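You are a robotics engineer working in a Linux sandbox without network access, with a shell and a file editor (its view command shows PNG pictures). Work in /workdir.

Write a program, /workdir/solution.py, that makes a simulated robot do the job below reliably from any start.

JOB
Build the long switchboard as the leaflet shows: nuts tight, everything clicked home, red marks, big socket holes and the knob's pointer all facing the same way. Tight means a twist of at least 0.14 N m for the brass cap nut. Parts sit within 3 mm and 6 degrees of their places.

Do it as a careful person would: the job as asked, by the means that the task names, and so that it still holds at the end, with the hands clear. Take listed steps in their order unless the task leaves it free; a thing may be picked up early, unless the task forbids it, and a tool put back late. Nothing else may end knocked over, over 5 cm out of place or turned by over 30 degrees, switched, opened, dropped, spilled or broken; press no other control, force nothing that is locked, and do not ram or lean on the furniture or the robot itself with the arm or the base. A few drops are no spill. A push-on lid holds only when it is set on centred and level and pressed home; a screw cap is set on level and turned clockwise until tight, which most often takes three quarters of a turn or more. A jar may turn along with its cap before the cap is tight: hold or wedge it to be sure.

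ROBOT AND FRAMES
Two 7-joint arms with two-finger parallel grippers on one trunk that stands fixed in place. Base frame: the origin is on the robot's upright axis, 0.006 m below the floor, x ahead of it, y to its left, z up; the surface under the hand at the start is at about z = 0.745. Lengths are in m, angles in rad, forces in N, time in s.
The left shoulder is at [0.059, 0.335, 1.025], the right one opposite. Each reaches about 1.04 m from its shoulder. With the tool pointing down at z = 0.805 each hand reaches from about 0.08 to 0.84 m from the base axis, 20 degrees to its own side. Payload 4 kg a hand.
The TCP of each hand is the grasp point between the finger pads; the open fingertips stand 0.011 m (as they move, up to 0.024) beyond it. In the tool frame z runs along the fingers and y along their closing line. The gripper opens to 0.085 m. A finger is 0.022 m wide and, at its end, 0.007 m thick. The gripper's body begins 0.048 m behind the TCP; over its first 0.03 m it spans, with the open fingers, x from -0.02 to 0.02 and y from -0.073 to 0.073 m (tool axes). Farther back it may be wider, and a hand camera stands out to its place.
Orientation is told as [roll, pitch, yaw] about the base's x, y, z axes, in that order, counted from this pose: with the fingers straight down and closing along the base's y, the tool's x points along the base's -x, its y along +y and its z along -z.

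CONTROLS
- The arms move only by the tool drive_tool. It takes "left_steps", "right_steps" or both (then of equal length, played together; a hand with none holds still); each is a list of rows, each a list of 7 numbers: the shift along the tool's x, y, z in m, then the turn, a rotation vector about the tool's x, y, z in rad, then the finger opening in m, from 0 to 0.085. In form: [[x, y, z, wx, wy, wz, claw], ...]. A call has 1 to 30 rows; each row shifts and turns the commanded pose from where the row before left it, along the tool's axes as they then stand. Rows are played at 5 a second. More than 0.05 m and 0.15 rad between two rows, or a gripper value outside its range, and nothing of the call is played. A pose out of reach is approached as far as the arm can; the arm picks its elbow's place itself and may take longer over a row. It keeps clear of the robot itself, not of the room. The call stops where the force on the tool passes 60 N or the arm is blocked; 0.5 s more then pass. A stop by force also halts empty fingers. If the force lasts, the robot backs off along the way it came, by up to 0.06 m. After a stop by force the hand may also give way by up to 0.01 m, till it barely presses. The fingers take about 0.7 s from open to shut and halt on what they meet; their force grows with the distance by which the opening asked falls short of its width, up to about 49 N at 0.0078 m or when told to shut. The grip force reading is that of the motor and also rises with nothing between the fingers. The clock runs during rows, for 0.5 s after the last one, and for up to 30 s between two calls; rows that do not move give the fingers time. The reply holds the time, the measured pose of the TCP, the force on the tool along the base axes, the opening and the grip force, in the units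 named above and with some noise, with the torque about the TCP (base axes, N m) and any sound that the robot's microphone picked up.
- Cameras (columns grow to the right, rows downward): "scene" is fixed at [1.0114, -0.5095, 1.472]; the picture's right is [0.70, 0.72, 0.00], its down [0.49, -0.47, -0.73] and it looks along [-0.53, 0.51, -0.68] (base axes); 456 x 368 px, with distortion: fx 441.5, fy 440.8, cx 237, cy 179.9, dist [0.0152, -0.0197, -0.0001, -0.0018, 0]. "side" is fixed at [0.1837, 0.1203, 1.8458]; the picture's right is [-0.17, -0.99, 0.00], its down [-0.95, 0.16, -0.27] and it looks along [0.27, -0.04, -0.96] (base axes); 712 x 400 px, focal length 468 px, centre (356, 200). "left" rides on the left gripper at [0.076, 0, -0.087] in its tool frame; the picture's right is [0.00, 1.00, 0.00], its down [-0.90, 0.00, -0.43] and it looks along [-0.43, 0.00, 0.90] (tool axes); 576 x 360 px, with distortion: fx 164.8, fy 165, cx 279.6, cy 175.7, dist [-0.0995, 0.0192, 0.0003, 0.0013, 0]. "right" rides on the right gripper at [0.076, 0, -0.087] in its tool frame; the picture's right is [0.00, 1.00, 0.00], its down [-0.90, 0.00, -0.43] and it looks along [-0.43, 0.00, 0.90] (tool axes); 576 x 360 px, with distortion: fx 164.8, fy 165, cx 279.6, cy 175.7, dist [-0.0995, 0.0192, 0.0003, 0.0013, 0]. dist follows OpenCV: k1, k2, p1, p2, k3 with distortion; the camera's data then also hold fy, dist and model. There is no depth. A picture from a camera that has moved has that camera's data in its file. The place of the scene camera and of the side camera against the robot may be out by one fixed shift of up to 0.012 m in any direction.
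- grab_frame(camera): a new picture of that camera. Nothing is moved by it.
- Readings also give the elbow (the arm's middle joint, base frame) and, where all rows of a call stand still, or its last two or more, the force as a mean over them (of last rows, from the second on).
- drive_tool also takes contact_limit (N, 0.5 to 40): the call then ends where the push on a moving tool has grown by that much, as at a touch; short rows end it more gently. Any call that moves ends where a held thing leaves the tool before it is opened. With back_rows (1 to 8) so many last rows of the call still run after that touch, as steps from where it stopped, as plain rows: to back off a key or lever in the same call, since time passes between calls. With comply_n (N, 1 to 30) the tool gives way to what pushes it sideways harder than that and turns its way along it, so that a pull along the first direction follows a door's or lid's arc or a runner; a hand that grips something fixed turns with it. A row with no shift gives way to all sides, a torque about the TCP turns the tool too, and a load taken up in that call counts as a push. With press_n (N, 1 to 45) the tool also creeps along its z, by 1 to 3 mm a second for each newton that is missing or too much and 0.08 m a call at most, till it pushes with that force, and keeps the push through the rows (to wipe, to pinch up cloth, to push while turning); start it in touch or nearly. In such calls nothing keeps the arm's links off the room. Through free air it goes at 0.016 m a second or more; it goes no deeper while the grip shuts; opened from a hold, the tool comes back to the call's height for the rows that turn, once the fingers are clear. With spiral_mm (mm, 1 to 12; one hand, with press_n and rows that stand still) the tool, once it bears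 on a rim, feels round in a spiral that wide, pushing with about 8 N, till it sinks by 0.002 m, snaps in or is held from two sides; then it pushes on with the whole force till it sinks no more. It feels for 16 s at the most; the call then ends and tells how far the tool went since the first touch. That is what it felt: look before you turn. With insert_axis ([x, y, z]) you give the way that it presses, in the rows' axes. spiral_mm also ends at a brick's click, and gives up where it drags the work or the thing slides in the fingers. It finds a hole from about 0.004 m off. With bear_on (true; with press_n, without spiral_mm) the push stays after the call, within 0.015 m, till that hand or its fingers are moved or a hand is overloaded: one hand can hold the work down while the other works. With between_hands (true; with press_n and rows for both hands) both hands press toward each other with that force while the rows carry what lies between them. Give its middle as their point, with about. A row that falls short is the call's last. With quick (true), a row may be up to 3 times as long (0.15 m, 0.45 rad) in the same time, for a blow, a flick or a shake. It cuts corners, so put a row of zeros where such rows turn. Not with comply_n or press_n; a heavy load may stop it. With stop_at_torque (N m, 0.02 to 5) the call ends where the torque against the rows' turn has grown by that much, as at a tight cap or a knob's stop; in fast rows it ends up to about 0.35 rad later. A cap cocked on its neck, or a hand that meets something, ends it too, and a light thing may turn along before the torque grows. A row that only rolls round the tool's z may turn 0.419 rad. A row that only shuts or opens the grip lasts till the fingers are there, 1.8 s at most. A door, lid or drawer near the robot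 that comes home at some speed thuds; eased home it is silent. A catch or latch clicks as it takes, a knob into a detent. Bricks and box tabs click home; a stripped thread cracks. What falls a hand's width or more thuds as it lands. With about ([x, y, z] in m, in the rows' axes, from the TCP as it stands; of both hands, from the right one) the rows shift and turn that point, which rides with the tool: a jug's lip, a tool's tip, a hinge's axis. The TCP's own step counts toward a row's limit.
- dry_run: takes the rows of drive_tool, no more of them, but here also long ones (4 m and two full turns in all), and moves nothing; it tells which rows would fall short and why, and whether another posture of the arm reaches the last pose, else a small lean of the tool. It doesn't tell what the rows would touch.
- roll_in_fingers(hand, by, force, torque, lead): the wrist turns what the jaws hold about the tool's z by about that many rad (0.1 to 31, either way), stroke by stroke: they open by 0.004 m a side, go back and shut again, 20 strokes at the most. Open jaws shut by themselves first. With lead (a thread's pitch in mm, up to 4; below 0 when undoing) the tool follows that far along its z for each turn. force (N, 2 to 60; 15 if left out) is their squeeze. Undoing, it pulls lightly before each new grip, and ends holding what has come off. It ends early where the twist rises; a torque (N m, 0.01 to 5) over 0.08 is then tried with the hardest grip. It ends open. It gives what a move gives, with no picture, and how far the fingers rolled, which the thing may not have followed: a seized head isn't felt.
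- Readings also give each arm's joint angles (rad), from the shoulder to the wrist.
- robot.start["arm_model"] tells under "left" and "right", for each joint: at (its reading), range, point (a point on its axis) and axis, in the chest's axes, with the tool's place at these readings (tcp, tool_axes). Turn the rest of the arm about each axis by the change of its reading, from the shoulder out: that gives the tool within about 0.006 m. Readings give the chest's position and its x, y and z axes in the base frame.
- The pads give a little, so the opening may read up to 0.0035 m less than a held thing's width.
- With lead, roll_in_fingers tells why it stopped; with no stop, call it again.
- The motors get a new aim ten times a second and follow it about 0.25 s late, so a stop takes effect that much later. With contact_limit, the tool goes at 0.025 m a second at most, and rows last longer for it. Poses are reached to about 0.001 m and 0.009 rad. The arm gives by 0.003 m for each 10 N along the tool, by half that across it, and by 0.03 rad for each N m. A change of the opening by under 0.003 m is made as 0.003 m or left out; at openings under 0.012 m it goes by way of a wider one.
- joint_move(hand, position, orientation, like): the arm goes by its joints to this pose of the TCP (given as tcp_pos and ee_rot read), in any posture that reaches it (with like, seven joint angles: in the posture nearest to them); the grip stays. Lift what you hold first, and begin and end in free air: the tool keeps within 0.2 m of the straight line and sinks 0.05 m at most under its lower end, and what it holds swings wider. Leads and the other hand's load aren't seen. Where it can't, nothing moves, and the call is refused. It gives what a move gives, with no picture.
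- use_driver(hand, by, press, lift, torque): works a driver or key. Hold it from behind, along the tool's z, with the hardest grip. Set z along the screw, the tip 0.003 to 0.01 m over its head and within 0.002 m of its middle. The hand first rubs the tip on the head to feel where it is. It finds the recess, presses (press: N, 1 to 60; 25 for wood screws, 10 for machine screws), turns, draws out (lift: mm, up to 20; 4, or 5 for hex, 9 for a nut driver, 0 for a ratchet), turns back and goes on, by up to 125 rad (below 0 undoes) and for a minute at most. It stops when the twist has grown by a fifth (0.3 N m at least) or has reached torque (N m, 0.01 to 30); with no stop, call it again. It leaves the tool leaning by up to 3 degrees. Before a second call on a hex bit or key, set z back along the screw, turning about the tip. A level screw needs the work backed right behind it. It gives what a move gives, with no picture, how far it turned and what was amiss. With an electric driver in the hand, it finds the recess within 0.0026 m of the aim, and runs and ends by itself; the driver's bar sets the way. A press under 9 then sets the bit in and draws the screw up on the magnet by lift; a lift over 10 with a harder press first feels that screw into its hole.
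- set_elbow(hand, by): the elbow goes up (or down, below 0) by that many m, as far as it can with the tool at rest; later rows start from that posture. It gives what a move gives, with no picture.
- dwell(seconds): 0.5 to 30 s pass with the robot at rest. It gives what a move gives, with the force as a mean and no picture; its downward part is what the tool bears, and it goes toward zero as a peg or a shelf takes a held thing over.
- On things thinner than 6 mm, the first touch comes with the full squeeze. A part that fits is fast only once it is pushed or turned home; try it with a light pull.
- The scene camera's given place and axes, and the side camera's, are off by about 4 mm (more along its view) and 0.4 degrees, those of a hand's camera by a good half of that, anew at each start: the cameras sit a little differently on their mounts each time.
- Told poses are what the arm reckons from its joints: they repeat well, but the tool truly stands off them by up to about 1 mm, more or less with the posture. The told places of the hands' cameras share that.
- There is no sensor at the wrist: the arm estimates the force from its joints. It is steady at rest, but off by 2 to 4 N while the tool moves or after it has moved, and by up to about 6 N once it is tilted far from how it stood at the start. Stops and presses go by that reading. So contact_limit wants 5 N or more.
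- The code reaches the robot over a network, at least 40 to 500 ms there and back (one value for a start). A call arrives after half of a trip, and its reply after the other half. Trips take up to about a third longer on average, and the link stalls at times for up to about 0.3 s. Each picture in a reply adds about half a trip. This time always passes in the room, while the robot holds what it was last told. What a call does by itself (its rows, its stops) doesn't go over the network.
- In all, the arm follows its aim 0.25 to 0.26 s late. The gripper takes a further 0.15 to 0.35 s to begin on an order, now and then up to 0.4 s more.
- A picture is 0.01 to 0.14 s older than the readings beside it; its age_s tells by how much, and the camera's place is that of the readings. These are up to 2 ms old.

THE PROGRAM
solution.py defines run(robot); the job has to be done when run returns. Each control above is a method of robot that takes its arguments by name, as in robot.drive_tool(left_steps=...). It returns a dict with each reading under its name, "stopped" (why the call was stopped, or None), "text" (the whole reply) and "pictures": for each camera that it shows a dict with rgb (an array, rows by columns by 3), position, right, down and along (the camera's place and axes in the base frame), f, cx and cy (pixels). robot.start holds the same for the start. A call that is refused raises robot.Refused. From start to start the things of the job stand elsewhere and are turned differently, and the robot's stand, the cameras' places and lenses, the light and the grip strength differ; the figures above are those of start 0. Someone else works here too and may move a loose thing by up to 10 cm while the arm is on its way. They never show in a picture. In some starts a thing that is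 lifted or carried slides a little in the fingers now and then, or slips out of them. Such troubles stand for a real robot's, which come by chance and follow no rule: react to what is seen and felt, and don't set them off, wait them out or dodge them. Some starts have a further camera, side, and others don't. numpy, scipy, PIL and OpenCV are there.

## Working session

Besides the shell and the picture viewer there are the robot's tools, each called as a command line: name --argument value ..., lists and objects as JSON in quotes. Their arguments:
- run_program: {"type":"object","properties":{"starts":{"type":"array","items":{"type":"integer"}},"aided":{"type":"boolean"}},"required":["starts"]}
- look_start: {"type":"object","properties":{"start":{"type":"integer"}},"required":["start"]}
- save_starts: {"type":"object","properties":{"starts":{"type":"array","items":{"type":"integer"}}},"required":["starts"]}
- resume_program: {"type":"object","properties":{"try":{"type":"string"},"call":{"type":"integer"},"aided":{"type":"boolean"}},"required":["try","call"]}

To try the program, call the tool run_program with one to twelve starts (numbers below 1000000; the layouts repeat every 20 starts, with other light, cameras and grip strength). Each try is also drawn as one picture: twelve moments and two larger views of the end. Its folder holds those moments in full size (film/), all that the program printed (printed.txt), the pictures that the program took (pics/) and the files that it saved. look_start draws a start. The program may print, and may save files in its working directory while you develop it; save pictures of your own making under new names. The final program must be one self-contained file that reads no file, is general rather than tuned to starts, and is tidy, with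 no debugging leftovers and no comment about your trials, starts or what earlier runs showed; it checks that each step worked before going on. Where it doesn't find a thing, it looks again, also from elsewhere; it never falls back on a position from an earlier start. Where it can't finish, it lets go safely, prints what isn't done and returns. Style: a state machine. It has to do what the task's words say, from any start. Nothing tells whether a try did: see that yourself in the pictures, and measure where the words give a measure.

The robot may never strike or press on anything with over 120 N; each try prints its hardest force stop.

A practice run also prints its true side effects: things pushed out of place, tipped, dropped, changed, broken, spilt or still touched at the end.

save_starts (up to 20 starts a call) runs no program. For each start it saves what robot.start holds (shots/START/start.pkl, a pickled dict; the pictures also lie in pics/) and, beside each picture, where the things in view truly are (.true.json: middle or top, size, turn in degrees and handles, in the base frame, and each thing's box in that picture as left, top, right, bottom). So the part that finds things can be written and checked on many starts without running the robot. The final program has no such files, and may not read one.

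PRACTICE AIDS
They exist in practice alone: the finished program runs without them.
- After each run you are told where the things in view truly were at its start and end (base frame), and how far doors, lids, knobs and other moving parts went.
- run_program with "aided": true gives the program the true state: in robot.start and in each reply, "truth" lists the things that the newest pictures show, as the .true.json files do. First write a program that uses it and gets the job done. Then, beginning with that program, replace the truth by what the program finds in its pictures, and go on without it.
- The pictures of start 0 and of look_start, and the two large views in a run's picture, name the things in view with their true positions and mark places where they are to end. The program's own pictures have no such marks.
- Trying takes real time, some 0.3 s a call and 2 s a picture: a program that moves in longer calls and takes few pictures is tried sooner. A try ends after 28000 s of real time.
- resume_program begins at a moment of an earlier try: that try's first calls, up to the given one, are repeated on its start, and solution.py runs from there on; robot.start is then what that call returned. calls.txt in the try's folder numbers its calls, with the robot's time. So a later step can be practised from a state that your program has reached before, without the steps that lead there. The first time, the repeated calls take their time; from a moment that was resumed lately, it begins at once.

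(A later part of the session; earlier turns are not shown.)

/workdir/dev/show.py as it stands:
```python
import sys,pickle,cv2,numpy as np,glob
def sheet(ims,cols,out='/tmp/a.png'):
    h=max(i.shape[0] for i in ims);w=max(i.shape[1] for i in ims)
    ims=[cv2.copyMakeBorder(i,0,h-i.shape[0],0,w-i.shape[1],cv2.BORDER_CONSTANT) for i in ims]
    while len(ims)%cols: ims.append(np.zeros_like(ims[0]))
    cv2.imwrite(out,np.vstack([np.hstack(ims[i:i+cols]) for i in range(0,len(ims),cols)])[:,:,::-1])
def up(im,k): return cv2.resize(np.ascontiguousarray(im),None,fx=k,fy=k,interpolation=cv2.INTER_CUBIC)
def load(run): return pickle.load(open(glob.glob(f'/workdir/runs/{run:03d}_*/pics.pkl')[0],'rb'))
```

run_program --starts '[0,1,3,5,6,7,8,9,10,12,13,14]' --aided true

```text
start 0: the program ran to its end; ended at 74 s after 48 calls; force stops 0; side effects: none; picture: runs/007_start0/film.png
truly, at the start (base frame, m): long cover plate middle [0.468, 0.011, 0.772], turned -85.0 degrees; brass cap nut middle [0.428, -0.356, 0.764], turned -80.0 degrees; brass cap nut middle [0.499, -0.259, 0.764], turned -59.0 degrees; clip-in socket middle [0.596, -0.209, 0.769], turned -85.0 degrees; clip-in socket middle [0.684, -0.247, 0.756], turned -88.0 degrees; clip-in switch middle [0.643, 0.302, 0.757], turned 118.0 degrees; clip-in switch middle [0.633, 0.397, 0.757], turned -106.0 degrees; clip-in switch middle [0.553, 0.297, 0.771], turned -85.0 degrees; clip-in switch middle [0.558, 0.244, 0.771], turned -85.0 degrees; clip-in switch middle [0.38, 0.179, 0.769], turned -159.0 degrees; fuse holder middle [0.42, 0.473, 0.756], turned 136.0 degrees; pilot lamp module middle [0.486, 0.415, 0.769], turned 87.0 degrees; fan speed module middle [0.487, -0.426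, 0.768], turned -84.0 degrees; fuse carrier middle [0.367, 0.062, 0.756], turned -160.0 degrees; fan speed knob middle [0.385, -0.267, 0.753], turned 111.0 degrees; long varnished back box middle [0.577, 0.02, 0.786], turned -85.0 degrees
truly, at the end (base frame, m): long cover plate middle [0.468, 0.011, 0.772], turned -85.0 degrees; brass cap nut middle [0.428, -0.356, 0.764], turned -80.0 degrees; brass cap nut middle [0.499, -0.259, 0.764], turned -59.0 degrees; clip-in socket middle [0.596, -0.209, 0.769], turned -85.0 degrees; clip-in socket middle [0.684, -0.247, 0.756], turned -88.0 degrees; clip-in switch middle [0.643, 0.302, 0.757], turned 118.0 degrees; clip-in switch middle [0.633, 0.397, 0.757], turned -106.0 degrees; clip-in switch middle [0.553, 0.297, 0.771], turned -85.0 degrees; clip-in switch middle [0.558, 0.244, 0.771], turned -85.0 degrees; clip-in switch middle [0.38, 0.179, 0.769], turned -159.0 degrees; fuse holder middle [0.42, 0.473, 0.756], turned 136.0 degrees; pilot lamp module middle [0.486, 0.415, 0.769], turned 87.0 degrees; fan speed module middle [0.487, -0.426, 0.768], turned -84.0 degrees; fuse carrier middle [0.367, 0.062, 0.756], turned -160.0 degrees; fan speed knob middle [0.385, -0.267, 0.753], turned 111.0 degrees; switchboard kit board middle [0.516, 0.015, 0.76], turned -85.0 degrees

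start 1: the program ran to its end; ended at 54 s after 48 calls; force stops 0; side effects: none; picture: runs/007_start1/film.png
truly, at the start (base frame, m): long cover plate middle [0.44, 0.041, 0.768], turned -85.0 degrees; brass cap nut middle [0.412, -0.316, 0.76], turned 81.0 degrees; brass cap nut middle [0.491, -0.239, 0.76], turned -96.0 degrees; clip-in socket middle [0.565, -0.171, 0.765], turned -85.0 degrees; clip-in socket middle [0.665, -0.258, 0.759], turned 28.0 degrees; clip-in switch middle [0.511, 0.423, 0.767], turned -85.0 degrees; clip-in switch middle [0.611, 0.34, 0.754], turned 166.0 degrees; clip-in switch middle [0.523, 0.364, 0.766], turned -165.0 degrees; clip-in switch middle [0.525, 0.267, 0.767], turned -85.0 degrees; clip-in switch middle [0.328, 0.128, 0.754], turned 177.0 degrees; fuse holder middle [0.465, 0.299, 0.764], turned -164.0 degrees; pilot lamp module middle [0.313, 0.394, 0.754], turned 114.0 degrees; fan speed module middle [0.579, -0.318, 0.772], turned -85.0 degrees; fuse carrier middle [0.456, -0.174, 0.76], turned 172.0 degrees; fan speed knob middle [0.672, -0.35, 0.75], turned -30.0 degrees; long varnished back box middle [0.545, 0.051, 0.782], turned -85.0 degrees
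truly, at the end (base frame, m): long cover plate middle [0.44, 0.041, 0.768], turned -85.0 degrees; brass cap nut middle [0.412, -0.316, 0.76], turned 81.0 degrees; brass cap nut middle [0.491, -0.239, 0.76], turned -96.0 degrees; clip-in socket middle [0.565, -0.171, 0.765], turned -85.0 degrees; clip-in socket middle [0.665, -0.258, 0.759], turned 28.0 degrees; clip-in switch middle [0.511, 0.423, 0.767], turned -85.0 degrees; clip-in switch middle [0.611, 0.34, 0.754], turned 166.0 degrees; clip-in switch middle [0.523, 0.364, 0.766], turned -165.0 degrees; clip-in switch middle [0.525, 0.267, 0.767], turned -85.0 degrees; clip-in switch middle [0.328, 0.128, 0.754], turned 177.0 degrees; fuse holder middle [0.465, 0.299, 0.764], turned -164.0 degrees; pilot lamp module middle [0.313, 0.394, 0.754], turned 114.0 degrees; fan speed module middle [0.579, -0.318, 0.772], turned -85.0 degrees; fuse carrier middle [0.456, -0.174, 0.76], turned 172.0 degrees; fan speed knob middle [0.672, -0.35, 0.75], turned -30.0 degrees; switchboard kit board middle [0.487, 0.045, 0.756], turned -85.0 degrees

start 3: the program ran to its end; ended at 56 s after 48 calls; force stops 0; side effects: none; picture: runs/007_start3/film.png
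truly, at the start (base frame, m): long cover plate middle [0.393, 0.05, 0.771], turned -88.0 degrees; brass cap nut middle [0.302, -0.331, 0.752], turned 56.0 degrees; brass cap nut middle [0.365, -0.302, 0.763], turned -136.0 degrees; clip-in socket middle [0.504, -0.166, 0.768], turned -88.0 degrees; clip-in socket middle [0.587, -0.341, 0.761], turned 104.0 degrees; clip-in switch middle [0.485, 0.421, 0.769], turned -88.0 degrees; clip-in switch middle [0.528, 0.386, 0.768], turned -109.0 degrees; clip-in switch middle [0.578, 0.296, 0.754], turned 27.0 degrees; clip-in switch middle [0.49, 0.267, 0.769], turned -88.0 degrees; clip-in switch middle [0.565, 0.483, 0.756], turned -14.0 degrees; fuse holder middle [0.504, 0.513, 0.755], turned -166.0 degrees; pilot lamp module middle [0.297, 0.22, 0.756], turned 162.0 degrees; fan speed module middle [0.416, -0.368, 0.761], turned -2.0 degrees; fuse carrier middle [0.29, -0.034, 0.752], turned 144.0 degrees; fan speed knob middle [0.421, -0.3, 0.764], turned -63.0 degrees; long varnished back box middle [0.497, 0.053, 0.784], turned -88.0 degrees
truly, at the end (base frame, m): long cover plate middle [0.393, 0.05, 0.771], turned -88.0 degrees; brass cap nut middle [0.302, -0.331, 0.752], turned 56.0 degrees; brass cap nut middle [0.365, -0.302, 0.763], turned -136.0 degrees; clip-in socket middle [0.504, -0.166, 0.768], turned -88.0 degrees; clip-in socket middle [0.587, -0.341, 0.761], turned 104.0 degrees; clip-in switch middle [0.485, 0.421, 0.769], turned -88.0 degrees; clip-in switch middle [0.528, 0.386, 0.768], turned -109.0 degrees; clip-in switch middle [0.578, 0.296, 0.754], turned 27.0 degrees; clip-in switch middle [0.49, 0.267, 0.769], turned -88.0 degrees; clip-in switch middle [0.565, 0.483, 0.756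], turned -14.0 degrees; fuse holder middle [0.504, 0.513, 0.755], turned -166.0 degrees; pilot lamp module middle [0.297, 0.22, 0.756], turned 162.0 degrees; fan speed module middle [0.416, -0.368, 0.761], turned -2.0 degrees; fuse carrier middle [0.29, -0.034, 0.752], turned 144.0 degrees; fan speed knob middle [0.421, -0.3, 0.764], turned -63.0 degrees; switchboard kit board middle [0.44, 0.051, 0.759], turned -88.0 degrees

start 5: the program ran to its end; ended at 52 s after 48 calls; force stops 0; side effects: none; picture: runs/007_start5/film.png
truly, at the start (base frame, m): long cover plate middle [0.465, 0.073, 0.775], turned -89.0 degrees; brass cap nut middle [0.671, -0.202, 0.755], turned -59.0 degrees; brass cap nut middle [0.574, -0.231, 0.767], turned 4.0 degrees; clip-in socket middle [0.623, -0.143, 0.771], turned -105.0 degrees; clip-in socket middle [0.628, -0.345, 0.759], turned 102.0 degrees; clip-in switch middle [0.563, 0.446, 0.773], turned -89.0 degrees; clip-in switch middle [0.564, 0.395, 0.773], turned 91.0 degrees; clip-in switch middle [0.645, 0.446, 0.76], turned -151.0 degrees; clip-in switch middle [0.619, 0.348, 0.771], turned -119.0 degrees; clip-in switch middle [0.42, 0.379, 0.771], turned -3.0 degrees; fuse holder middle [0.343, 0.222, 0.759], turned 2.0 degrees; pilot lamp module middle [0.452, 0.53, 0.76], turned 11.0 degrees; fan speed module middle [0.452, -0.324, 0.776], turned -27.0 degrees; fuse carrier middle [0.398, -0.149, 0.767], turned -131.0 degrees; fan speed knob middle [0.381, -0.193, 0.761], turned 83.0 degrees; switchboard kit board middle [0.512, 0.074, 0.763], turned -89.0 degrees
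truly, at the end (base frame, m): long cover plate middle [0.465, 0.073, 0.775], turned -89.0 degrees; brass cap nut middle [0.671, -0.202, 0.755], turned -59.0 degrees; brass cap nut middle [0.574, -0.231, 0.767], turned 4.0 degrees; clip-in socket middle [0.623, -0.143, 0.771], turned -105.0 degrees; clip-in socket middle [0.628, -0.345, 0.759], turned 102.0 degrees; clip-in switch middle [0.563, 0.446, 0.773], turned -89.0 degrees; clip-in switch middle [0.564, 0.395, 0.773], turned 91.0 degrees; clip-in switch middle [0.645, 0.446, 0.76], turned -151.0 degrees; clip-in switch middle [0.619, 0.348, 0.771], turned -119.0 degrees; clip-in switch middle [0.42, 0.379, 0.771], turned -3.0 degrees; fuse holder middle [0.343, 0.222, 0.759], turned 2.0 degrees; pilot lamp module middle [0.452, 0.53, 0.76], turned 11.0 degrees; fan speed module middle [0.452, -0.324, 0.776], turned -27.0 degrees; fuse carrier middle [0.398, -0.149, 0.767], turned -131.0 degrees; fan speed knob middle [0.381, -0.193, 0.761], turned 83.0 degrees; switchboard kit board middle [0.512, 0.074, 0.763], turned -89.0 degrees

start 6: the program ran to its end; ended at 52 s after 48 calls; force stops 0; side effects: none; picture: runs/007_start6/film.png
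truly, at the start (base frame, m): long cover plate middle [0.48, 0.078, 0.771], turned -95.0 degrees; brass cap nut middle [0.445, -0.177, 0.763], turned -77.0 degrees; brass cap nut middle [0.486, -0.216, 0.763], turned 172.0 degrees; clip-in socket middle [0.661, -0.08, 0.755], turned -15.0 degrees; clip-in socket middle [0.467, -0.343, 0.762], turned 176.0 degrees; clip-in switch middle [0.611, 0.422, 0.769], turned -169.0 degrees; clip-in switch middle [0.716, 0.408, 0.757], turned 3.0 degrees; clip-in switch middle [0.682, 0.247, 0.757], turned -21.0 degrees; clip-in switch middle [0.687, 0.345, 0.762], turned -78.0 degrees; clip-in switch middle [0.43, 0.313, 0.768], turned 85.0 degrees; fuse holder middle [0.538, 0.526, 0.755], turned -116.0 degrees; pilot lamp module middle [0.452, 0.386, 0.768], turned -4.0 degrees; fan speed module middle [0.645, -0.248, 0.761], turned 12.0 degrees; fuse carrier middle [0.579, -0.39, 0.752], turned 172.0 degrees; fan speed knob middle [0.365, -0.297, 0.759], turned -86.0 degrees; long varnished back box middle [0.586, 0.069, 0.785], turned -95.0 degrees
truly, at the end (base frame, m): long cover plate middle [0.48, 0.078, 0.771], turned -95.0 degrees; brass cap nut middle [0.445, -0.177, 0.763], turned -77.0 degrees; brass cap nut middle [0.486, -0.216, 0.763], turned 172.0 degrees; clip-in socket middle [0.661, -0.08, 0.755], turned -15.0 degrees; clip-in socket middle [0.467, -0.343, 0.762], turned 176.0 degrees; clip-in switch middle [0.611, 0.422, 0.769], turned -169.0 degrees; clip-in switch middle [0.716, 0.408, 0.757], turned 3.0 degrees; clip-in switch middle [0.682, 0.247, 0.757], turned -21.0 degrees; clip-in switch middle [0.687, 0.345, 0.762], turned -78.0 degrees; clip-in switch middle [0.43, 0.313, 0.768], turned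 85.0 degrees; fuse holder middle [0.538, 0.526, 0.755], turned -116.0 degrees; pilot lamp module middle [0.452, 0.386, 0.768], turned -4.0 degrees; fan speed module middle [0.645, -0.248, 0.761], turned 12.0 degrees; fuse carrier middle [0.579, -0.39, 0.752], turned 172.0 degrees; fan speed knob middle [0.365, -0.297, 0.759], turned -86.0 degrees; switchboard kit board middle [0.527, 0.074, 0.759], turned -95.0 degrees

start 7: the program ran to its end; ended at 65 s after 48 calls; force stops 0; side effects: none; picture: runs/007_start7/film.png
truly, at the start (base frame, m): long cover plate middle [0.516, 0.003, 0.768], turned -84.0 degrees; brass cap nut middle [0.485, -0.327, 0.759], turned 103.0 degrees; brass cap nut middle [0.453, -0.354, 0.748], turned 19.0 degrees; clip-in socket middle [0.651, -0.213, 0.765], turned -84.0 degrees; clip-in socket middle [0.742, -0.232, 0.751], turned 29.0 degrees; clip-in switch middle [0.582, 0.4, 0.766], turned -84.0 degrees; clip-in switch middle [0.675, 0.411, 0.752], turned 39.0 degrees; clip-in switch middle [0.594, 0.293, 0.766], turned -84.0 degrees; clip-in switch middle [0.697, 0.252, 0.75], turned -171.0 degrees; clip-in switch middle [0.415, 0.076, 0.752], turned 154.0 degrees; fuse holder middle [0.622, 0.481, 0.751], turned -121.0 degrees; pilot lamp module middle [0.436, 0.405, 0.765], turned -98.0 degrees; fan speed module middle [0.727, -0.421, 0.762], turned 87.0 degrees; fuse carrier middle [0.413, 0.005, 0.748], turned 20.0 degrees; fan speed knob middle [0.613, -0.402, 0.76], turned 116.0 degrees; long varnished back box middle [0.625, 0.016, 0.782], turned -84.0 degrees
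truly, at the end (base frame, m): long cover plate middle [0.516, 0.003, 0.768], turned -84.0 degrees; brass cap nut middle [0.485, -0.327, 0.759], turned 103.0 degrees; brass cap nut middle [0.453, -0.354, 0.748], turned 19.0 degrees; clip-in socket middle [0.651, -0.213, 0.765], turned -84.0 degrees; clip-in socket middle [0.742, -0.232, 0.751], turned 29.0 degrees; clip-in switch middle [0.582, 0.4, 0.766], turned -84.0 degrees; clip-in switch middle [0.675, 0.411, 0.752], turned 39.0 degrees; clip-in switch middle [0.594, 0.293, 0.766], turned -84.0 degrees; clip-in switch middle [0.697, 0.252, 0.75], turned -171.0 degrees; clip-in switch middle [0.415, 0.076, 0.752], turned 154.0 degrees; fuse holder middle [0.622, 0.481, 0.751], turned -121.0 degrees; pilot lamp module middle [0.436, 0.405, 0.765], turned -98.0 degrees; fan speed module middle [0.727, -0.421, 0.762], turned 87.0 degrees; fuse carrier middle [0.413, 0.005, 0.748], turned 20.0 degrees; fan speed knob middle [0.613, -0.402, 0.76], turned 116.0 degrees; switchboard kit board middle [0.565, 0.009, 0.755], turned -84.0 degrees

start 8: the program ran to its end; ended at 62 s after 48 calls; force stops 0; side effects: none; picture: runs/007_start8/film.png
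truly, at the start (base frame, m): long cover plate middle [0.614, -0.009, 0.763], turned -83.0 degrees; brass cap nut middle [0.675, -0.379, 0.755], turned -179.0 degrees; brass cap nut middle [0.697, -0.324, 0.755], turned 43.0 degrees; clip-in socket middle [0.746, -0.218, 0.761], turned -83.0 degrees; clip-in socket middle [0.853, -0.356, 0.747], turned 60.0 degrees; clip-in switch middle [0.765, 0.315, 0.749], turned 96.0 degrees; clip-in switch middle [0.682, 0.324, 0.762], turned 97.0 degrees; clip-in switch middle [0.75, 0.237, 0.76], turned 137.0 degrees; clip-in switch middle [0.763, 0.386, 0.749], turned -177.0 degrees; clip-in switch middle [0.481, 0.417, 0.746], turned -100.0 degrees; fuse holder middle [0.499, 0.206, 0.747], turned -2.0 degrees; pilot lamp module middle [0.617, 0.298, 0.761], turned 25.0 degrees; fan speed module middle [0.763, -0.365, 0.767], turned -83.0 degrees; fuse carrier middle [0.708, -0.43, 0.744], turned -39.0 degrees; fan speed knob middle [0.591, -0.388, 0.756], turned -84.0 degrees; switchboard kit board middle [0.661, -0.003, 0.752], turned -83.0 degrees
truly, at the end (base frame, m): long cover plate middle [0.614, -0.009, 0.763], turned -83.0 degrees; brass cap nut middle [0.675, -0.379, 0.755], turned -179.0 degrees; brass cap nut middle [0.697, -0.324, 0.755], turned 43.0 degrees; clip-in socket middle [0.746, -0.218, 0.761], turned -83.0 degrees; clip-in socket middle [0.853, -0.356, 0.747], turned 60.0 degrees; clip-in switch middle [0.765, 0.315, 0.749], turned 96.0 degrees; clip-in switch middle [0.682, 0.324, 0.762], turned 97.0 degrees; clip-in switch middle [0.75, 0.237, 0.76], turned 137.0 degrees; clip-in switch middle [0.763, 0.386, 0.749], turned -177.0 degrees; clip-in switch middle [0.481, 0.417, 0.746],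 turned -100.0 degrees; fuse holder middle [0.499, 0.206, 0.747], turned -2.0 degrees; pilot lamp module middle [0.643, 0.25, 0.76], turned 34.0 degrees; fan speed module middle [0.763, -0.365, 0.767], turned -83.0 degrees; fuse carrier middle [0.708, -0.43, 0.744], turned -39.0 degrees; fan speed knob middle [0.591, -0.388, 0.756], turned -84.0 degrees; switchboard kit board middle [0.661, -0.003, 0.752], turned -83.0 degrees

start 9: the program ran to its end; ended at 46 s after 48 calls; force stops 0; side effects: none; picture: runs/007_start9/film.png
truly, at the start (base frame, m): long cover plate middle [0.371, 0.102, 0.763], turned -85.0 degrees; brass cap nut middle [0.394, -0.148, 0.755], turned 42.0 degrees; brass cap nut middle [0.565, -0.302, 0.755], turned 37.0 degrees; clip-in socket middle [0.503, -0.118, 0.76], turned -85.0 degrees; clip-in socket middle [0.598, -0.184, 0.747], turned -153.0 degrees; clip-in switch middle [0.541, 0.503, 0.748], turned 166.0 degrees; clip-in switch middle [0.577, 0.373, 0.748], turned 177.0 degrees; clip-in switch middle [0.45, 0.443, 0.762], turned -106.0 degrees; clip-in switch middle [0.46, 0.339, 0.762], turned -85.0 degrees; clip-in switch middle [0.43, 0.554, 0.748], turned 52.0 degrees; fuse holder middle [0.288, 0.369, 0.759], turned -62.0 degrees; pilot lamp module middle [0.26, 0.253, 0.748], turned 180.0 degrees; fan speed module middle [0.374, -0.301, 0.765], turned 9.0 degrees; fuse carrier middle [0.291, -0.125, 0.743], turned -153.0 degrees; fan speed knob middle [0.44, -0.176, 0.756], turned -72.0 degrees; long varnished back box middle [0.481, 0.113, 0.778], turned -85.0 degrees
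truly, at the end (base frame, m): long cover plate middle [0.371, 0.102, 0.763], turned -85.0 degrees; brass cap nut middle [0.394, -0.148, 0.755], turned 42.0 degrees; brass cap nut middle [0.565, -0.302, 0.755], turned 37.0 degrees; clip-in socket middle [0.503, -0.118, 0.76], turned -85.0 degrees; clip-in socket middle [0.598, -0.184, 0.747], turned -153.0 degrees; clip-in switch middle [0.541, 0.503, 0.748], turned 166.0 degrees; clip-in switch middle [0.577, 0.373, 0.748], turned 177.0 degrees; clip-in switch middle [0.45, 0.443, 0.762], turned -106.0 degrees; clip-in switch middle [0.46, 0.339, 0.762], turned -85.0 degrees; clip-in switch middle [0.43, 0.554, 0.748], turned 52.0 degrees; fuse holder middle [0.288, 0.369, 0.759], turned -62.0 degrees; pilot lamp module middle [0.26, 0.253, 0.748], turned 180.0 degrees; fan speed module middle [0.374, -0.301, 0.765], turned 9.0 degrees; fuse carrier middle [0.291, -0.125, 0.743], turned -153.0 degrees; fan speed knob middle [0.44, -0.176, 0.756], turned -72.0 degrees; switchboard kit board middle [0.42, 0.107, 0.751], turned -85.0 degrees

start 10: the program ran to its end; ended at 61 s after 48 calls; force stops 0; side effects: none; picture: runs/007_start10/film.png
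truly, at the start (base frame, m): long cover plate middle [0.609, 0.005, 0.761], turned -84.0 degrees; brass cap nut middle [0.614, -0.32, 0.753], turned -50.0 degrees; brass cap nut middle [0.543, -0.364, 0.741], turned -165.0 degrees; clip-in socket middle [0.739, -0.21, 0.758], turned -84.0 degrees; clip-in socket middle [0.841, -0.346, 0.745], turned 35.0 degrees; clip-in switch middle [0.772, 0.363, 0.754], turned 95.0 degrees; clip-in switch middle [0.683, 0.364, 0.759], turned 99.0 degrees; clip-in switch middle [0.775, 0.225, 0.746], turned -158.0 degrees; clip-in switch middle [0.692, 0.271, 0.759], turned -105.0 degrees; clip-in switch middle [0.581, 0.327, 0.759], turned -41.0 degrees; fuse holder middle [0.671, 0.472, 0.745], turned -11.0 degrees; pilot lamp module middle [0.754, 0.445, 0.746], turned 76.0 degrees; fan speed module middle [0.753, -0.36, 0.764], turned -84.0 degrees; fuse carrier middle [0.515, -0.009, 0.741], turned 158.0 degrees; fan speed knob middle [0.653, -0.399, 0.754], turned 71.0 degrees; switchboard kit board middle [0.657, 0.009, 0.749], turned -84.0 degrees
truly, at the end (base frame, m): long cover plate middle [0.609, 0.005, 0.761], turned -84.0 degrees; brass cap nut middle [0.614, -0.32, 0.753], turned -50.0 degrees; brass cap nut middle [0.543, -0.364, 0.741], turned -165.0 degrees; clip-in socket middle [0.739, -0.21, 0.758], turned -84.0 degrees; clip-in socket middle [0.841, -0.346, 0.745], turned 35.0 degrees; clip-in switch middle [0.772, 0.363, 0.754], turned 95.0 degrees; clip-in switch middle [0.683, 0.364, 0.759], turned 99.0 degrees; clip-in switch middle [0.775, 0.225, 0.746], turned -158.0 degrees; clip-in switch middle [0.692, 0.271, 0.759], turned -105.0 degrees; clip-in switch middle [0.581, 0.327, 0.759],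 turned -41.0 degrees; fuse holder middle [0.671, 0.472, 0.745], turned -11.0 degrees; pilot lamp module middle [0.754, 0.445, 0.746], turned 76.0 degrees; fan speed module middle [0.753, -0.36, 0.764], turned -84.0 degrees; fuse carrier middle [0.515, -0.009, 0.741], turned 158.0 degrees; fan speed knob middle [0.653, -0.399, 0.754], turned 71.0 degrees; switchboard kit board middle [0.657, 0.009, 0.749], turned -84.0 degrees

start 12: the program ran to its end; ended at 55 s after 48 calls; force stops 0; side effects: none; picture: runs/007_start12/film.png
truly, at the start (base frame, m): long cover plate middle [0.448, 0.068, 0.775], turned -91.0 degrees; brass cap nut middle [0.345, -0.298, 0.757], turned -81.0 degrees; brass cap nut middle [0.344, -0.175, 0.755], turned -70.0 degrees; clip-in socket middle [0.55, -0.158, 0.772], turned -91.0 degrees; clip-in socket middle [0.393, -0.235, 0.77], turned -95.0 degrees; clip-in switch middle [0.569, 0.44, 0.772], turned 12.0 degrees; clip-in switch middle [0.646, 0.426, 0.76], turned -74.0 degrees; clip-in switch middle [0.561, 0.338, 0.774], turned -91.0 degrees; clip-in switch middle [0.65, 0.345, 0.76], turned -21.0 degrees; clip-in switch middle [0.351, 0.305, 0.758], turned 66.0 degrees; fuse holder middle [0.557, 0.515, 0.759], turned 80.0 degrees; pilot lamp module middle [0.422, 0.383, 0.772], turned -10.0 degrees; fan speed module middle [0.63, -0.29, 0.77], turned 1.0 degrees; fuse carrier middle [0.543, -0.375, 0.755], turned -40.0 degrees; fan speed knob middle [0.437, -0.312, 0.768], turned 152.0 degrees; long varnished back box middle [0.555, 0.066, 0.789], turned -91.0 degrees
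truly, at the end (base frame, m): long cover plate middle [0.448, 0.068, 0.775], turned -91.0 degrees; brass cap nut middle [0.345, -0.298, 0.757], turned -81.0 degrees; brass cap nut middle [0.344, -0.175, 0.755], turned -70.0 degrees; clip-in socket middle [0.55, -0.158, 0.772], turned -91.0 degrees; clip-in socket middle [0.393, -0.235, 0.77], turned -95.0 degrees; clip-in switch middle [0.569, 0.44, 0.772], turned 12.0 degrees; clip-in switch middle [0.646, 0.426, 0.76], turned -74.0 degrees; clip-in switch middle [0.561, 0.338, 0.774], turned -91.0 degrees; clip-in switch middle [0.65, 0.345, 0.76], turned -21.0 degrees; clip-in switch middle [0.351, 0.305, 0.758], turned 66.0 degrees; fuse holder middle [0.557, 0.515, 0.759], turned 80.0 degrees; pilot lamp module middle [0.422, 0.383, 0.772], turned -10.0 degrees; fan speed module middle [0.63, -0.29, 0.77], turned 1.0 degrees; fuse carrier middle [0.543, -0.375, 0.755], turned -40.0 degrees; fan speed knob middle [0.437, -0.312, 0.768], turned 152.0 degrees; switchboard kit board middle [0.496, 0.067, 0.763], turned -91.0 degrees

start 13: the program ran to its end; ended at 53 s after 48 calls; force stops 0; side effects: none; picture: runs/007_start13/film.png
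truly, at the start (base frame, m): long cover plate middle [0.468, -0.116, 0.775], turned -97.0 degrees; brass cap nut middle [0.624, -0.455, 0.757], turned 12.0 degrees; brass cap nut middle [0.48, -0.394, 0.767], turned 67.0 degrees; clip-in socket middle [0.547, -0.349, 0.772], turned -97.0 degrees; clip-in socket middle [0.328, -0.478, 0.759], turned 77.0 degrees; clip-in switch middle [0.716, 0.224, 0.76], turned -93.0 degrees; clip-in switch middle [0.611, 0.19, 0.774], turned 83.0 degrees; clip-in switch middle [0.605, 0.138, 0.774], turned -97.0 degrees; clip-in switch middle [0.677, 0.06, 0.76], turned 12.0 degrees; clip-in switch middle [0.56, 0.313, 0.76], turned -82.0 degrees; fuse holder middle [0.459, 0.334, 0.759], turned -61.0 degrees; pilot lamp module middle [0.397, 0.128, 0.758], turned 17.0 degrees; fan speed module middle [0.621, -0.397, 0.765], turned -98.0 degrees; fuse carrier middle [0.351, -0.204, 0.756], turned -28.0 degrees; fan speed knob middle [0.434, -0.486, 0.768], turned 111.0 degrees; long varnished back box middle [0.573, -0.129, 0.789], turned -97.0 degrees
truly, at the end (base frame, m): long cover plate middle [0.468, -0.116, 0.775], turned -97.0 degrees; brass cap nut middle [0.624, -0.455, 0.757], turned 12.0 degrees; brass cap nut middle [0.48, -0.394, 0.767], turned 67.0 degrees; clip-in socket middle [0.547, -0.349, 0.772], turned -97.0 degrees; clip-in socket middle [0.328, -0.478, 0.759], turned 77.0 degrees; clip-in switch middle [0.716, 0.224, 0.76], turned -93.0 degrees; clip-in switch middle [0.611, 0.19, 0.774], turned 83.0 degrees; clip-in switch middle [0.605, 0.138, 0.774], turned -97.0 degrees; clip-in switch middle [0.677, 0.06, 0.76], turned 12.0 degrees; clip-in switch middle [0.56, 0.313, 0.76], turned -82.0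 degrees; fuse holder middle [0.459, 0.334, 0.759], turned -61.0 degrees; pilot lamp module middle [0.397, 0.128, 0.758], turned 17.0 degrees; fan speed module middle [0.621, -0.397, 0.765], turned -98.0 degrees; fuse carrier middle [0.351, -0.204, 0.756], turned -28.0 degrees; fan speed knob middle [0.434, -0.486, 0.768], turned 111.0 degrees; switchboard kit board middle [0.515, -0.122, 0.763], turned -97.0 degrees

start 14: the program ran to its end; ended at 47 s after 48 calls; force stops 0; side effects: none; picture: runs/007_start14/film.png
truly, at the start (base frame, m): long cover plate middle [0.357, 0.071, 0.763], turned -86.0 degrees; brass cap nut middle [0.291, -0.229, 0.744], turned -134.0 degrees; brass cap nut middle [0.428, -0.288, 0.755], turned -109.0 degrees; clip-in socket middle [0.478, -0.144, 0.76], turned -86.0 degrees; clip-in socket middle [0.34, -0.338, 0.758], turned 161.0 degrees; clip-in switch middle [0.555, 0.37, 0.748], turned 2.0 degrees; clip-in switch middle [0.471, 0.454, 0.76], turned 7.0 degrees; clip-in switch middle [0.527, 0.478, 0.748], turned 125.0 degrees; clip-in switch middle [0.533, 0.165, 0.748], turned 167.0 degrees; clip-in switch middle [0.23, 0.283, 0.746], turned -166.0 degrees; fuse holder middle [0.292, 0.505, 0.747], turned -142.0 degrees; pilot lamp module middle [0.392, 0.543, 0.748], turned -10.0 degrees; fan speed module middle [0.548, -0.342, 0.757], turned 10.0 degrees; fuse carrier middle [0.28, -0.119, 0.749], turned -120.0 degrees; fan speed knob middle [0.481, -0.231, 0.756], turned -131.0 degrees; switchboard leaflet middle [0.673, 0.204, 0.872], turned -87.0 degrees
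truly, at the end (base frame, m): long cover plate middle [0.357, 0.071, 0.763], turned -86.0 degrees; brass cap nut middle [0.291, -0.229, 0.744], turned -134.0 degrees; brass cap nut middle [0.428, -0.288, 0.755], turned -109.0 degrees; clip-in socket middle [0.478, -0.144, 0.76], turned -86.0 degrees; clip-in socket middle [0.34, -0.338, 0.758], turned 161.0 degrees; clip-in switch middle [0.555, 0.37, 0.748], turned 2.0 degrees; clip-in switch middle [0.471, 0.454, 0.76], turned 7.0 degrees; clip-in switch middle [0.527, 0.478, 0.748], turned 125.0 degrees; clip-in switch middle [0.533, 0.165, 0.748], turned 167.0 degrees; clip-in switch middle [0.23, 0.283, 0.746], turned -166.0 degrees; fuse holder middle [0.292, 0.505, 0.747], turned -142.0 degrees; pilot lamp module middle [0.392, 0.543, 0.748], turned -10.0 degrees; fan speed module middle [0.548, -0.342, 0.757], turned 10.0 degrees; fuse carrier middle [0.28, -0.119, 0.749], turned -120.0 degrees; fan speed knob middle [0.481, -0.231, 0.756], turned -131.0 degrees; switchboard kit board middle [0.405, 0.074, 0.751], turned -86.0 degrees
```

```bash
cd /workdir; cat runs/007_start8/log.txt; for d in runs/007*; do echo $d $(grep -E "^t[01]|STOP" $d/log.txt | cut -c1-120); done
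```

```text
t0 1799046919.5459397
left 0.0
right -0.11482074229700481
elbow 2.2 [-0.284, 0.546, -0.951, 1.401, 0.443, 1.417, 2.478] [0.093, 0.401, -0.279, 1.417, 0.112, 1.34, 2.765]
elbow 3.2 [-0.663, 0.421, 0.105, 1.457, -0.044, 1.264, -2.37] [-0.663, 0.421, 0.105, 1.457, -0.044, 1.264, -2.37]
left 12 6.7 err [-0.4 -0.1 -1. ] [-0.1  0.1  0. ] [0.745, 0.689, 1.012, 1.442, -0.59, 1.337, 0.18]
right 12 6.7 err [-0.5  0.2  0.1] [-0.   0.3  0.2] [-0.195, 0.764, -0.672, 1.155, 0.454, 1.37, -0.3]
left 6 9.8 err [0.4 0.2 0.5] [ 0.1 -0.1  0.2] [0.426, 0.939, 1.264, 1.552, -0.911, 1.333, -0.752]
right 6 9.8 err [ 1.4 -0.2  0.6] [-0.1 -0.3 -0.2] [0.827, 1.049, 0.742, 0.806, -0.625, 1.449, -1.768]
left 2 10.9 err [ 0.6 -0.1  0.8] [ 0.   0.  -0.4] [0.435, 0.981, 1.218, 1.677, -0.981, 1.22, -0.66]
right 2 10.9 err [-0.4  0.3 -0.6] [ 0.1 -0.1  0.2] [0.881, 1.049, 0.716, 0.997, -0.635, 1.285, -1.716]
left 4 14.3 err [ 0.   0.6 -0.7] [0.1 0.1 0.1] [0.319, 1.159, 1.147, 1.07, -1.0, 1.433, -1.073]
right 4 14.3 err [-25.6   6.4  -0.4] [ 0.  -0.1 -0.3] [0.478, 1.391, 0.686, 0.038, -0.681, 1.721, -1.906]
left 4 17.5 err [ 0.1 -0.2  0.2] [-0.1 -0.1 -0. ] [0.682, 0.983, 1.213, 1.67, -0.981, 1.218, -0.925]
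right 4 17.5 err [ 0.5 -0.3 -0.1] [ 0.1 -0.1  0.3] [0.737, 0.939, 0.677, 1.239, -0.588, 1.154, -1.475]
left 4 20.3 err [ 0.5  0.1 -0.2] [-0.   0.1 -0. ] [0.48, 1.178, 1.134, 0.983, -1.002, 1.459, -1.311]
right 4 20.3 err [ 0.2 -0.1  0.3] [-0.   0.3 -0.2] [0.353, 1.3, 0.641, 0.295, -0.614, 1.607, -1.63]
left 4 23.7 err [ 0.9  0.3 -0.4] [-0.1 -0.   0.1] [0.869, 1.033, 1.208, 1.534, -0.995, 1.281, -1.216]
right 4 23.7 err [-0.  -0.8 -1.3] [-0.1 -0.4 -0.2] [0.557, 0.894, 0.686, 1.358, -0.588, 1.089, -1.237]
left 4 26.2 err [ 0.4  0.9 -0.7] [0.2 0.1 0.2] [0.562, 1.244, 1.126, 0.726, -1.023, 1.541, -1.616]
right 4 26.2 err [ 0.7  1.  -0.5] [-0.1  0.4  0.5] [0.211, 1.257, 0.644, 0.415, -0.609, 1.553, -1.407]
left 4 29.5 err [-0.6  0.5  0.8] [ 0.1 -0.1  0.2] [0.977, 1.108, 1.19, 1.288, -1.011, 1.375, -1.532]
right 4 29.5 err [ 0.3  1.  -1.5] [ 0.3 -0.1 -0.1] [0.326, 0.901, 0.674, 1.335, -0.586, 1.105, -1.026]
left 4 33.6 err [-10.1   1.8   0.3] [-0.4 -0.3 -0.2] [0.457, 1.389, 1.1, 0.044, -1.096, 1.726, -2.107]
right 4 33.6 err [-0.1 -0.2  0.5] [ 0.1 -0.2 -0.1] [-0.016, 1.323, 0.635, 0.227, -0.618, 1.632, -1.3]
left 4 37.3 err [-0.5 -0.1  0.3] [0.2 0.  0.1] [0.958, 1.204, 1.11, 0.853, -0.993, 1.496, -1.909]
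right 4 37.3 err [-0.9 -0.5 -0. ] [-0.1 -0.  -0.1] [0.073, 0.948, 0.634, 1.196, -0.55, 1.164, -0.88]
left 2 39.3 err [ 0.9  0.3 -1. ] [-0.1  0.1 -0.3] [0.86, 1.152, 1.134, 0.902, -0.979, 1.52, -1.756]
left 8 44.4 err [-0.4 -0.7  1. ] [0.  0.  0.2] [0.075, 0.796, -0.288, 1.424, -0.401, 0.778, -0.12]
left 8 47.3 err [-0.4  0.4 -0.5] [-0.3  0.3 -0.1] [0.405, 1.018, -0.291, 0.838, 0.248, 1.316, 0.826]
left 10 51.2 err [-0.2 -1.1 -0.2] [-0.1 -0.1  0. ] [-0.374, 0.621, -0.344, 1.484, 0.223, 1.073, 1.433]
right 10 51.2 err [-0.5 -0.6  0.4] [-0.1 -0.  -0.1] [0.696, 1.049, 0.66, 0.845, -0.569, 1.388, -1.662]
right 1 53.4 err [-0.8  1.6 -0.9] [-0.1 -0.   0.4] [0.719, 1.028, 0.658, 0.902, -0.564, 1.36, -1.648]
right 8 58.0 err [-0.7  0.4 -0.7] [-0.1  0.1 -0.3] [-0.168, 1.016, -0.799, 1.206, 0.168, 0.993, -0.264]
right 8 61.5 err [ 0.1 -0.2  0.2] [0.3 0.1 0.2] [0.23, 1.103, -0.801, 0.846, 0.703, 1.401, 0.89]
t1 1799046978.2044759
runs/007_start0 t0 1799046936.5077074 t1 1799046998.4700794
runs/007_start1 t0 1799046939.0796695 t1 1799046988.0221078
runs/007_start10 t0 1799046935.3831437 t1 1799046988.2211943
runs/007_start12 t0 1799046883.159808 t1 1799046934.5832593
runs/007_start13 t0 1799046917.5796776 t1 1799046967.6286073
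runs/007_start14 t0 1799046882.9954526 t1 1799046930.1557145
runs/007_start3 t0 1799046896.998772 t1 1799046950.0895412
runs/007_start5 t0 1799046883.3771534 t1 1799046932.3921597
runs/007_start6 t0 1799046882.7423065 t1 1799046932.1977022
runs/007_start7 t0 1799046937.6280868 t1 1799046995.526884
runs/007_start8 t0 1799046919.5459397 t1 1799046978.2044759
runs/007_start9 t0 1799046919.2616932 t1 1799046964.6694233
```

```bash
cd /workdir
cd dev; python3 - <<'E'
from show import *
from xlib import *
np.set_printoptions(precision=2,suppress=True,linewidth=200)
ims=[]
for s in (0,1,3,5,6,7):
    P=pickle.load(open(f'../runs/007_start{s}/pics.pkl','rb'))
    for h in('left','right'):
        o=[];st=[]
        for p in P:
            if p.get('cam')==h:
                t,R=p['poses'][h];c=p['pic']
                o.append(np.r_[R.T@(c['position']-t)*1000,R.T@c['right']*1000,R.T@c['along']*1000])
                if p['tag']=='scan': st.append(c['rgb'])
        print(s,h,np.mean(o,0),np.std(o,0)[:4],c['f'],c['cx'],c['cy'],c['dist'][0])
        ims.append(up(np.mean(st,0).astype(np.uint8)[190:300,170:400],2.5))
sheet(ims,3)
E
```

```text
0 left [  74.26    0.98  -87.26    1.08 1000.     -0.09 -431.01    0.54  902.35] [0.17 0.2  0.21 0.69] 164.8 279.6 175.7 -0.0995
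0 right [  75.36    0.63  -87.46    1.36 1000.     -0.69 -428.56    1.22  903.51] [0.23 0.25 0.33 1.46] 164.8 279.6 175.7 -0.0995
1 left [  74.16    0.94  -87.33   -0.66 1000.     -0.07 -430.07   -0.22  902.8 ] [0.25 0.18 0.2  0.97] 164.8 279.6 175.7 -0.0995
1 right [  75.36    0.74  -87.42    0.06  999.97    0.43 -430.77   -0.39  902.47] [0.23 0.25 0.11 1.23] 164.8 279.6 175.7 -0.0995
3 left [  74.22    0.92  -87.28   -0.9   999.95   -0.04 -431.2    -0.36  902.26] [0.2  0.12 0.21 1.13] 164.8 279.6 175.7 -0.0995
3 right [  75.31    0.77  -87.35   -0.56  999.94   -0.31 -429.68    0.06  902.97] [0.22 0.4  0.3  1.65] 164.8 279.6 175.7 -0.0995
5 left [  74.31    1.01  -87.28   -0.75 1000.     -0.24 -430.58   -0.12  902.56] [0.21 0.22 0.26 1.08] 164.8 279.6 175.7 -0.0995
5 right [  75.43    0.72  -87.45    0.2  1000.02    0.36 -430.38   -0.24  902.64] [0.2  0.31 0.34 1.54] 164.8 279.6 175.7 -0.0995
6 left [  74.18    0.89  -87.38   -1.23 1000.     -0.54 -430.     -0.02  902.84] [0.19 0.43 0.31 1.29] 164.8 279.6 175.7 -0.0995
6 right [  75.4     0.85  -87.4    -1.32 1000.03    0.58 -431.12   -1.09  902.31] [0.32 0.32 0.27 1.18] 164.8 279.6 175.7 -0.0995
7 left [  74.31    0.88  -87.33   -1.13  999.99   -0.79 -430.03    0.2   902.82] [0.34 0.38 0.29 2.01] 164.8 279.6 175.7 -0.0995
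7 right [  75.73    0.83  -87.35   -1.01  999.97    1.21 -430.29   -1.52  902.69] [0.32 0.33 0.28 1.73] 164.8 279.6 175.7 -0.0995
```

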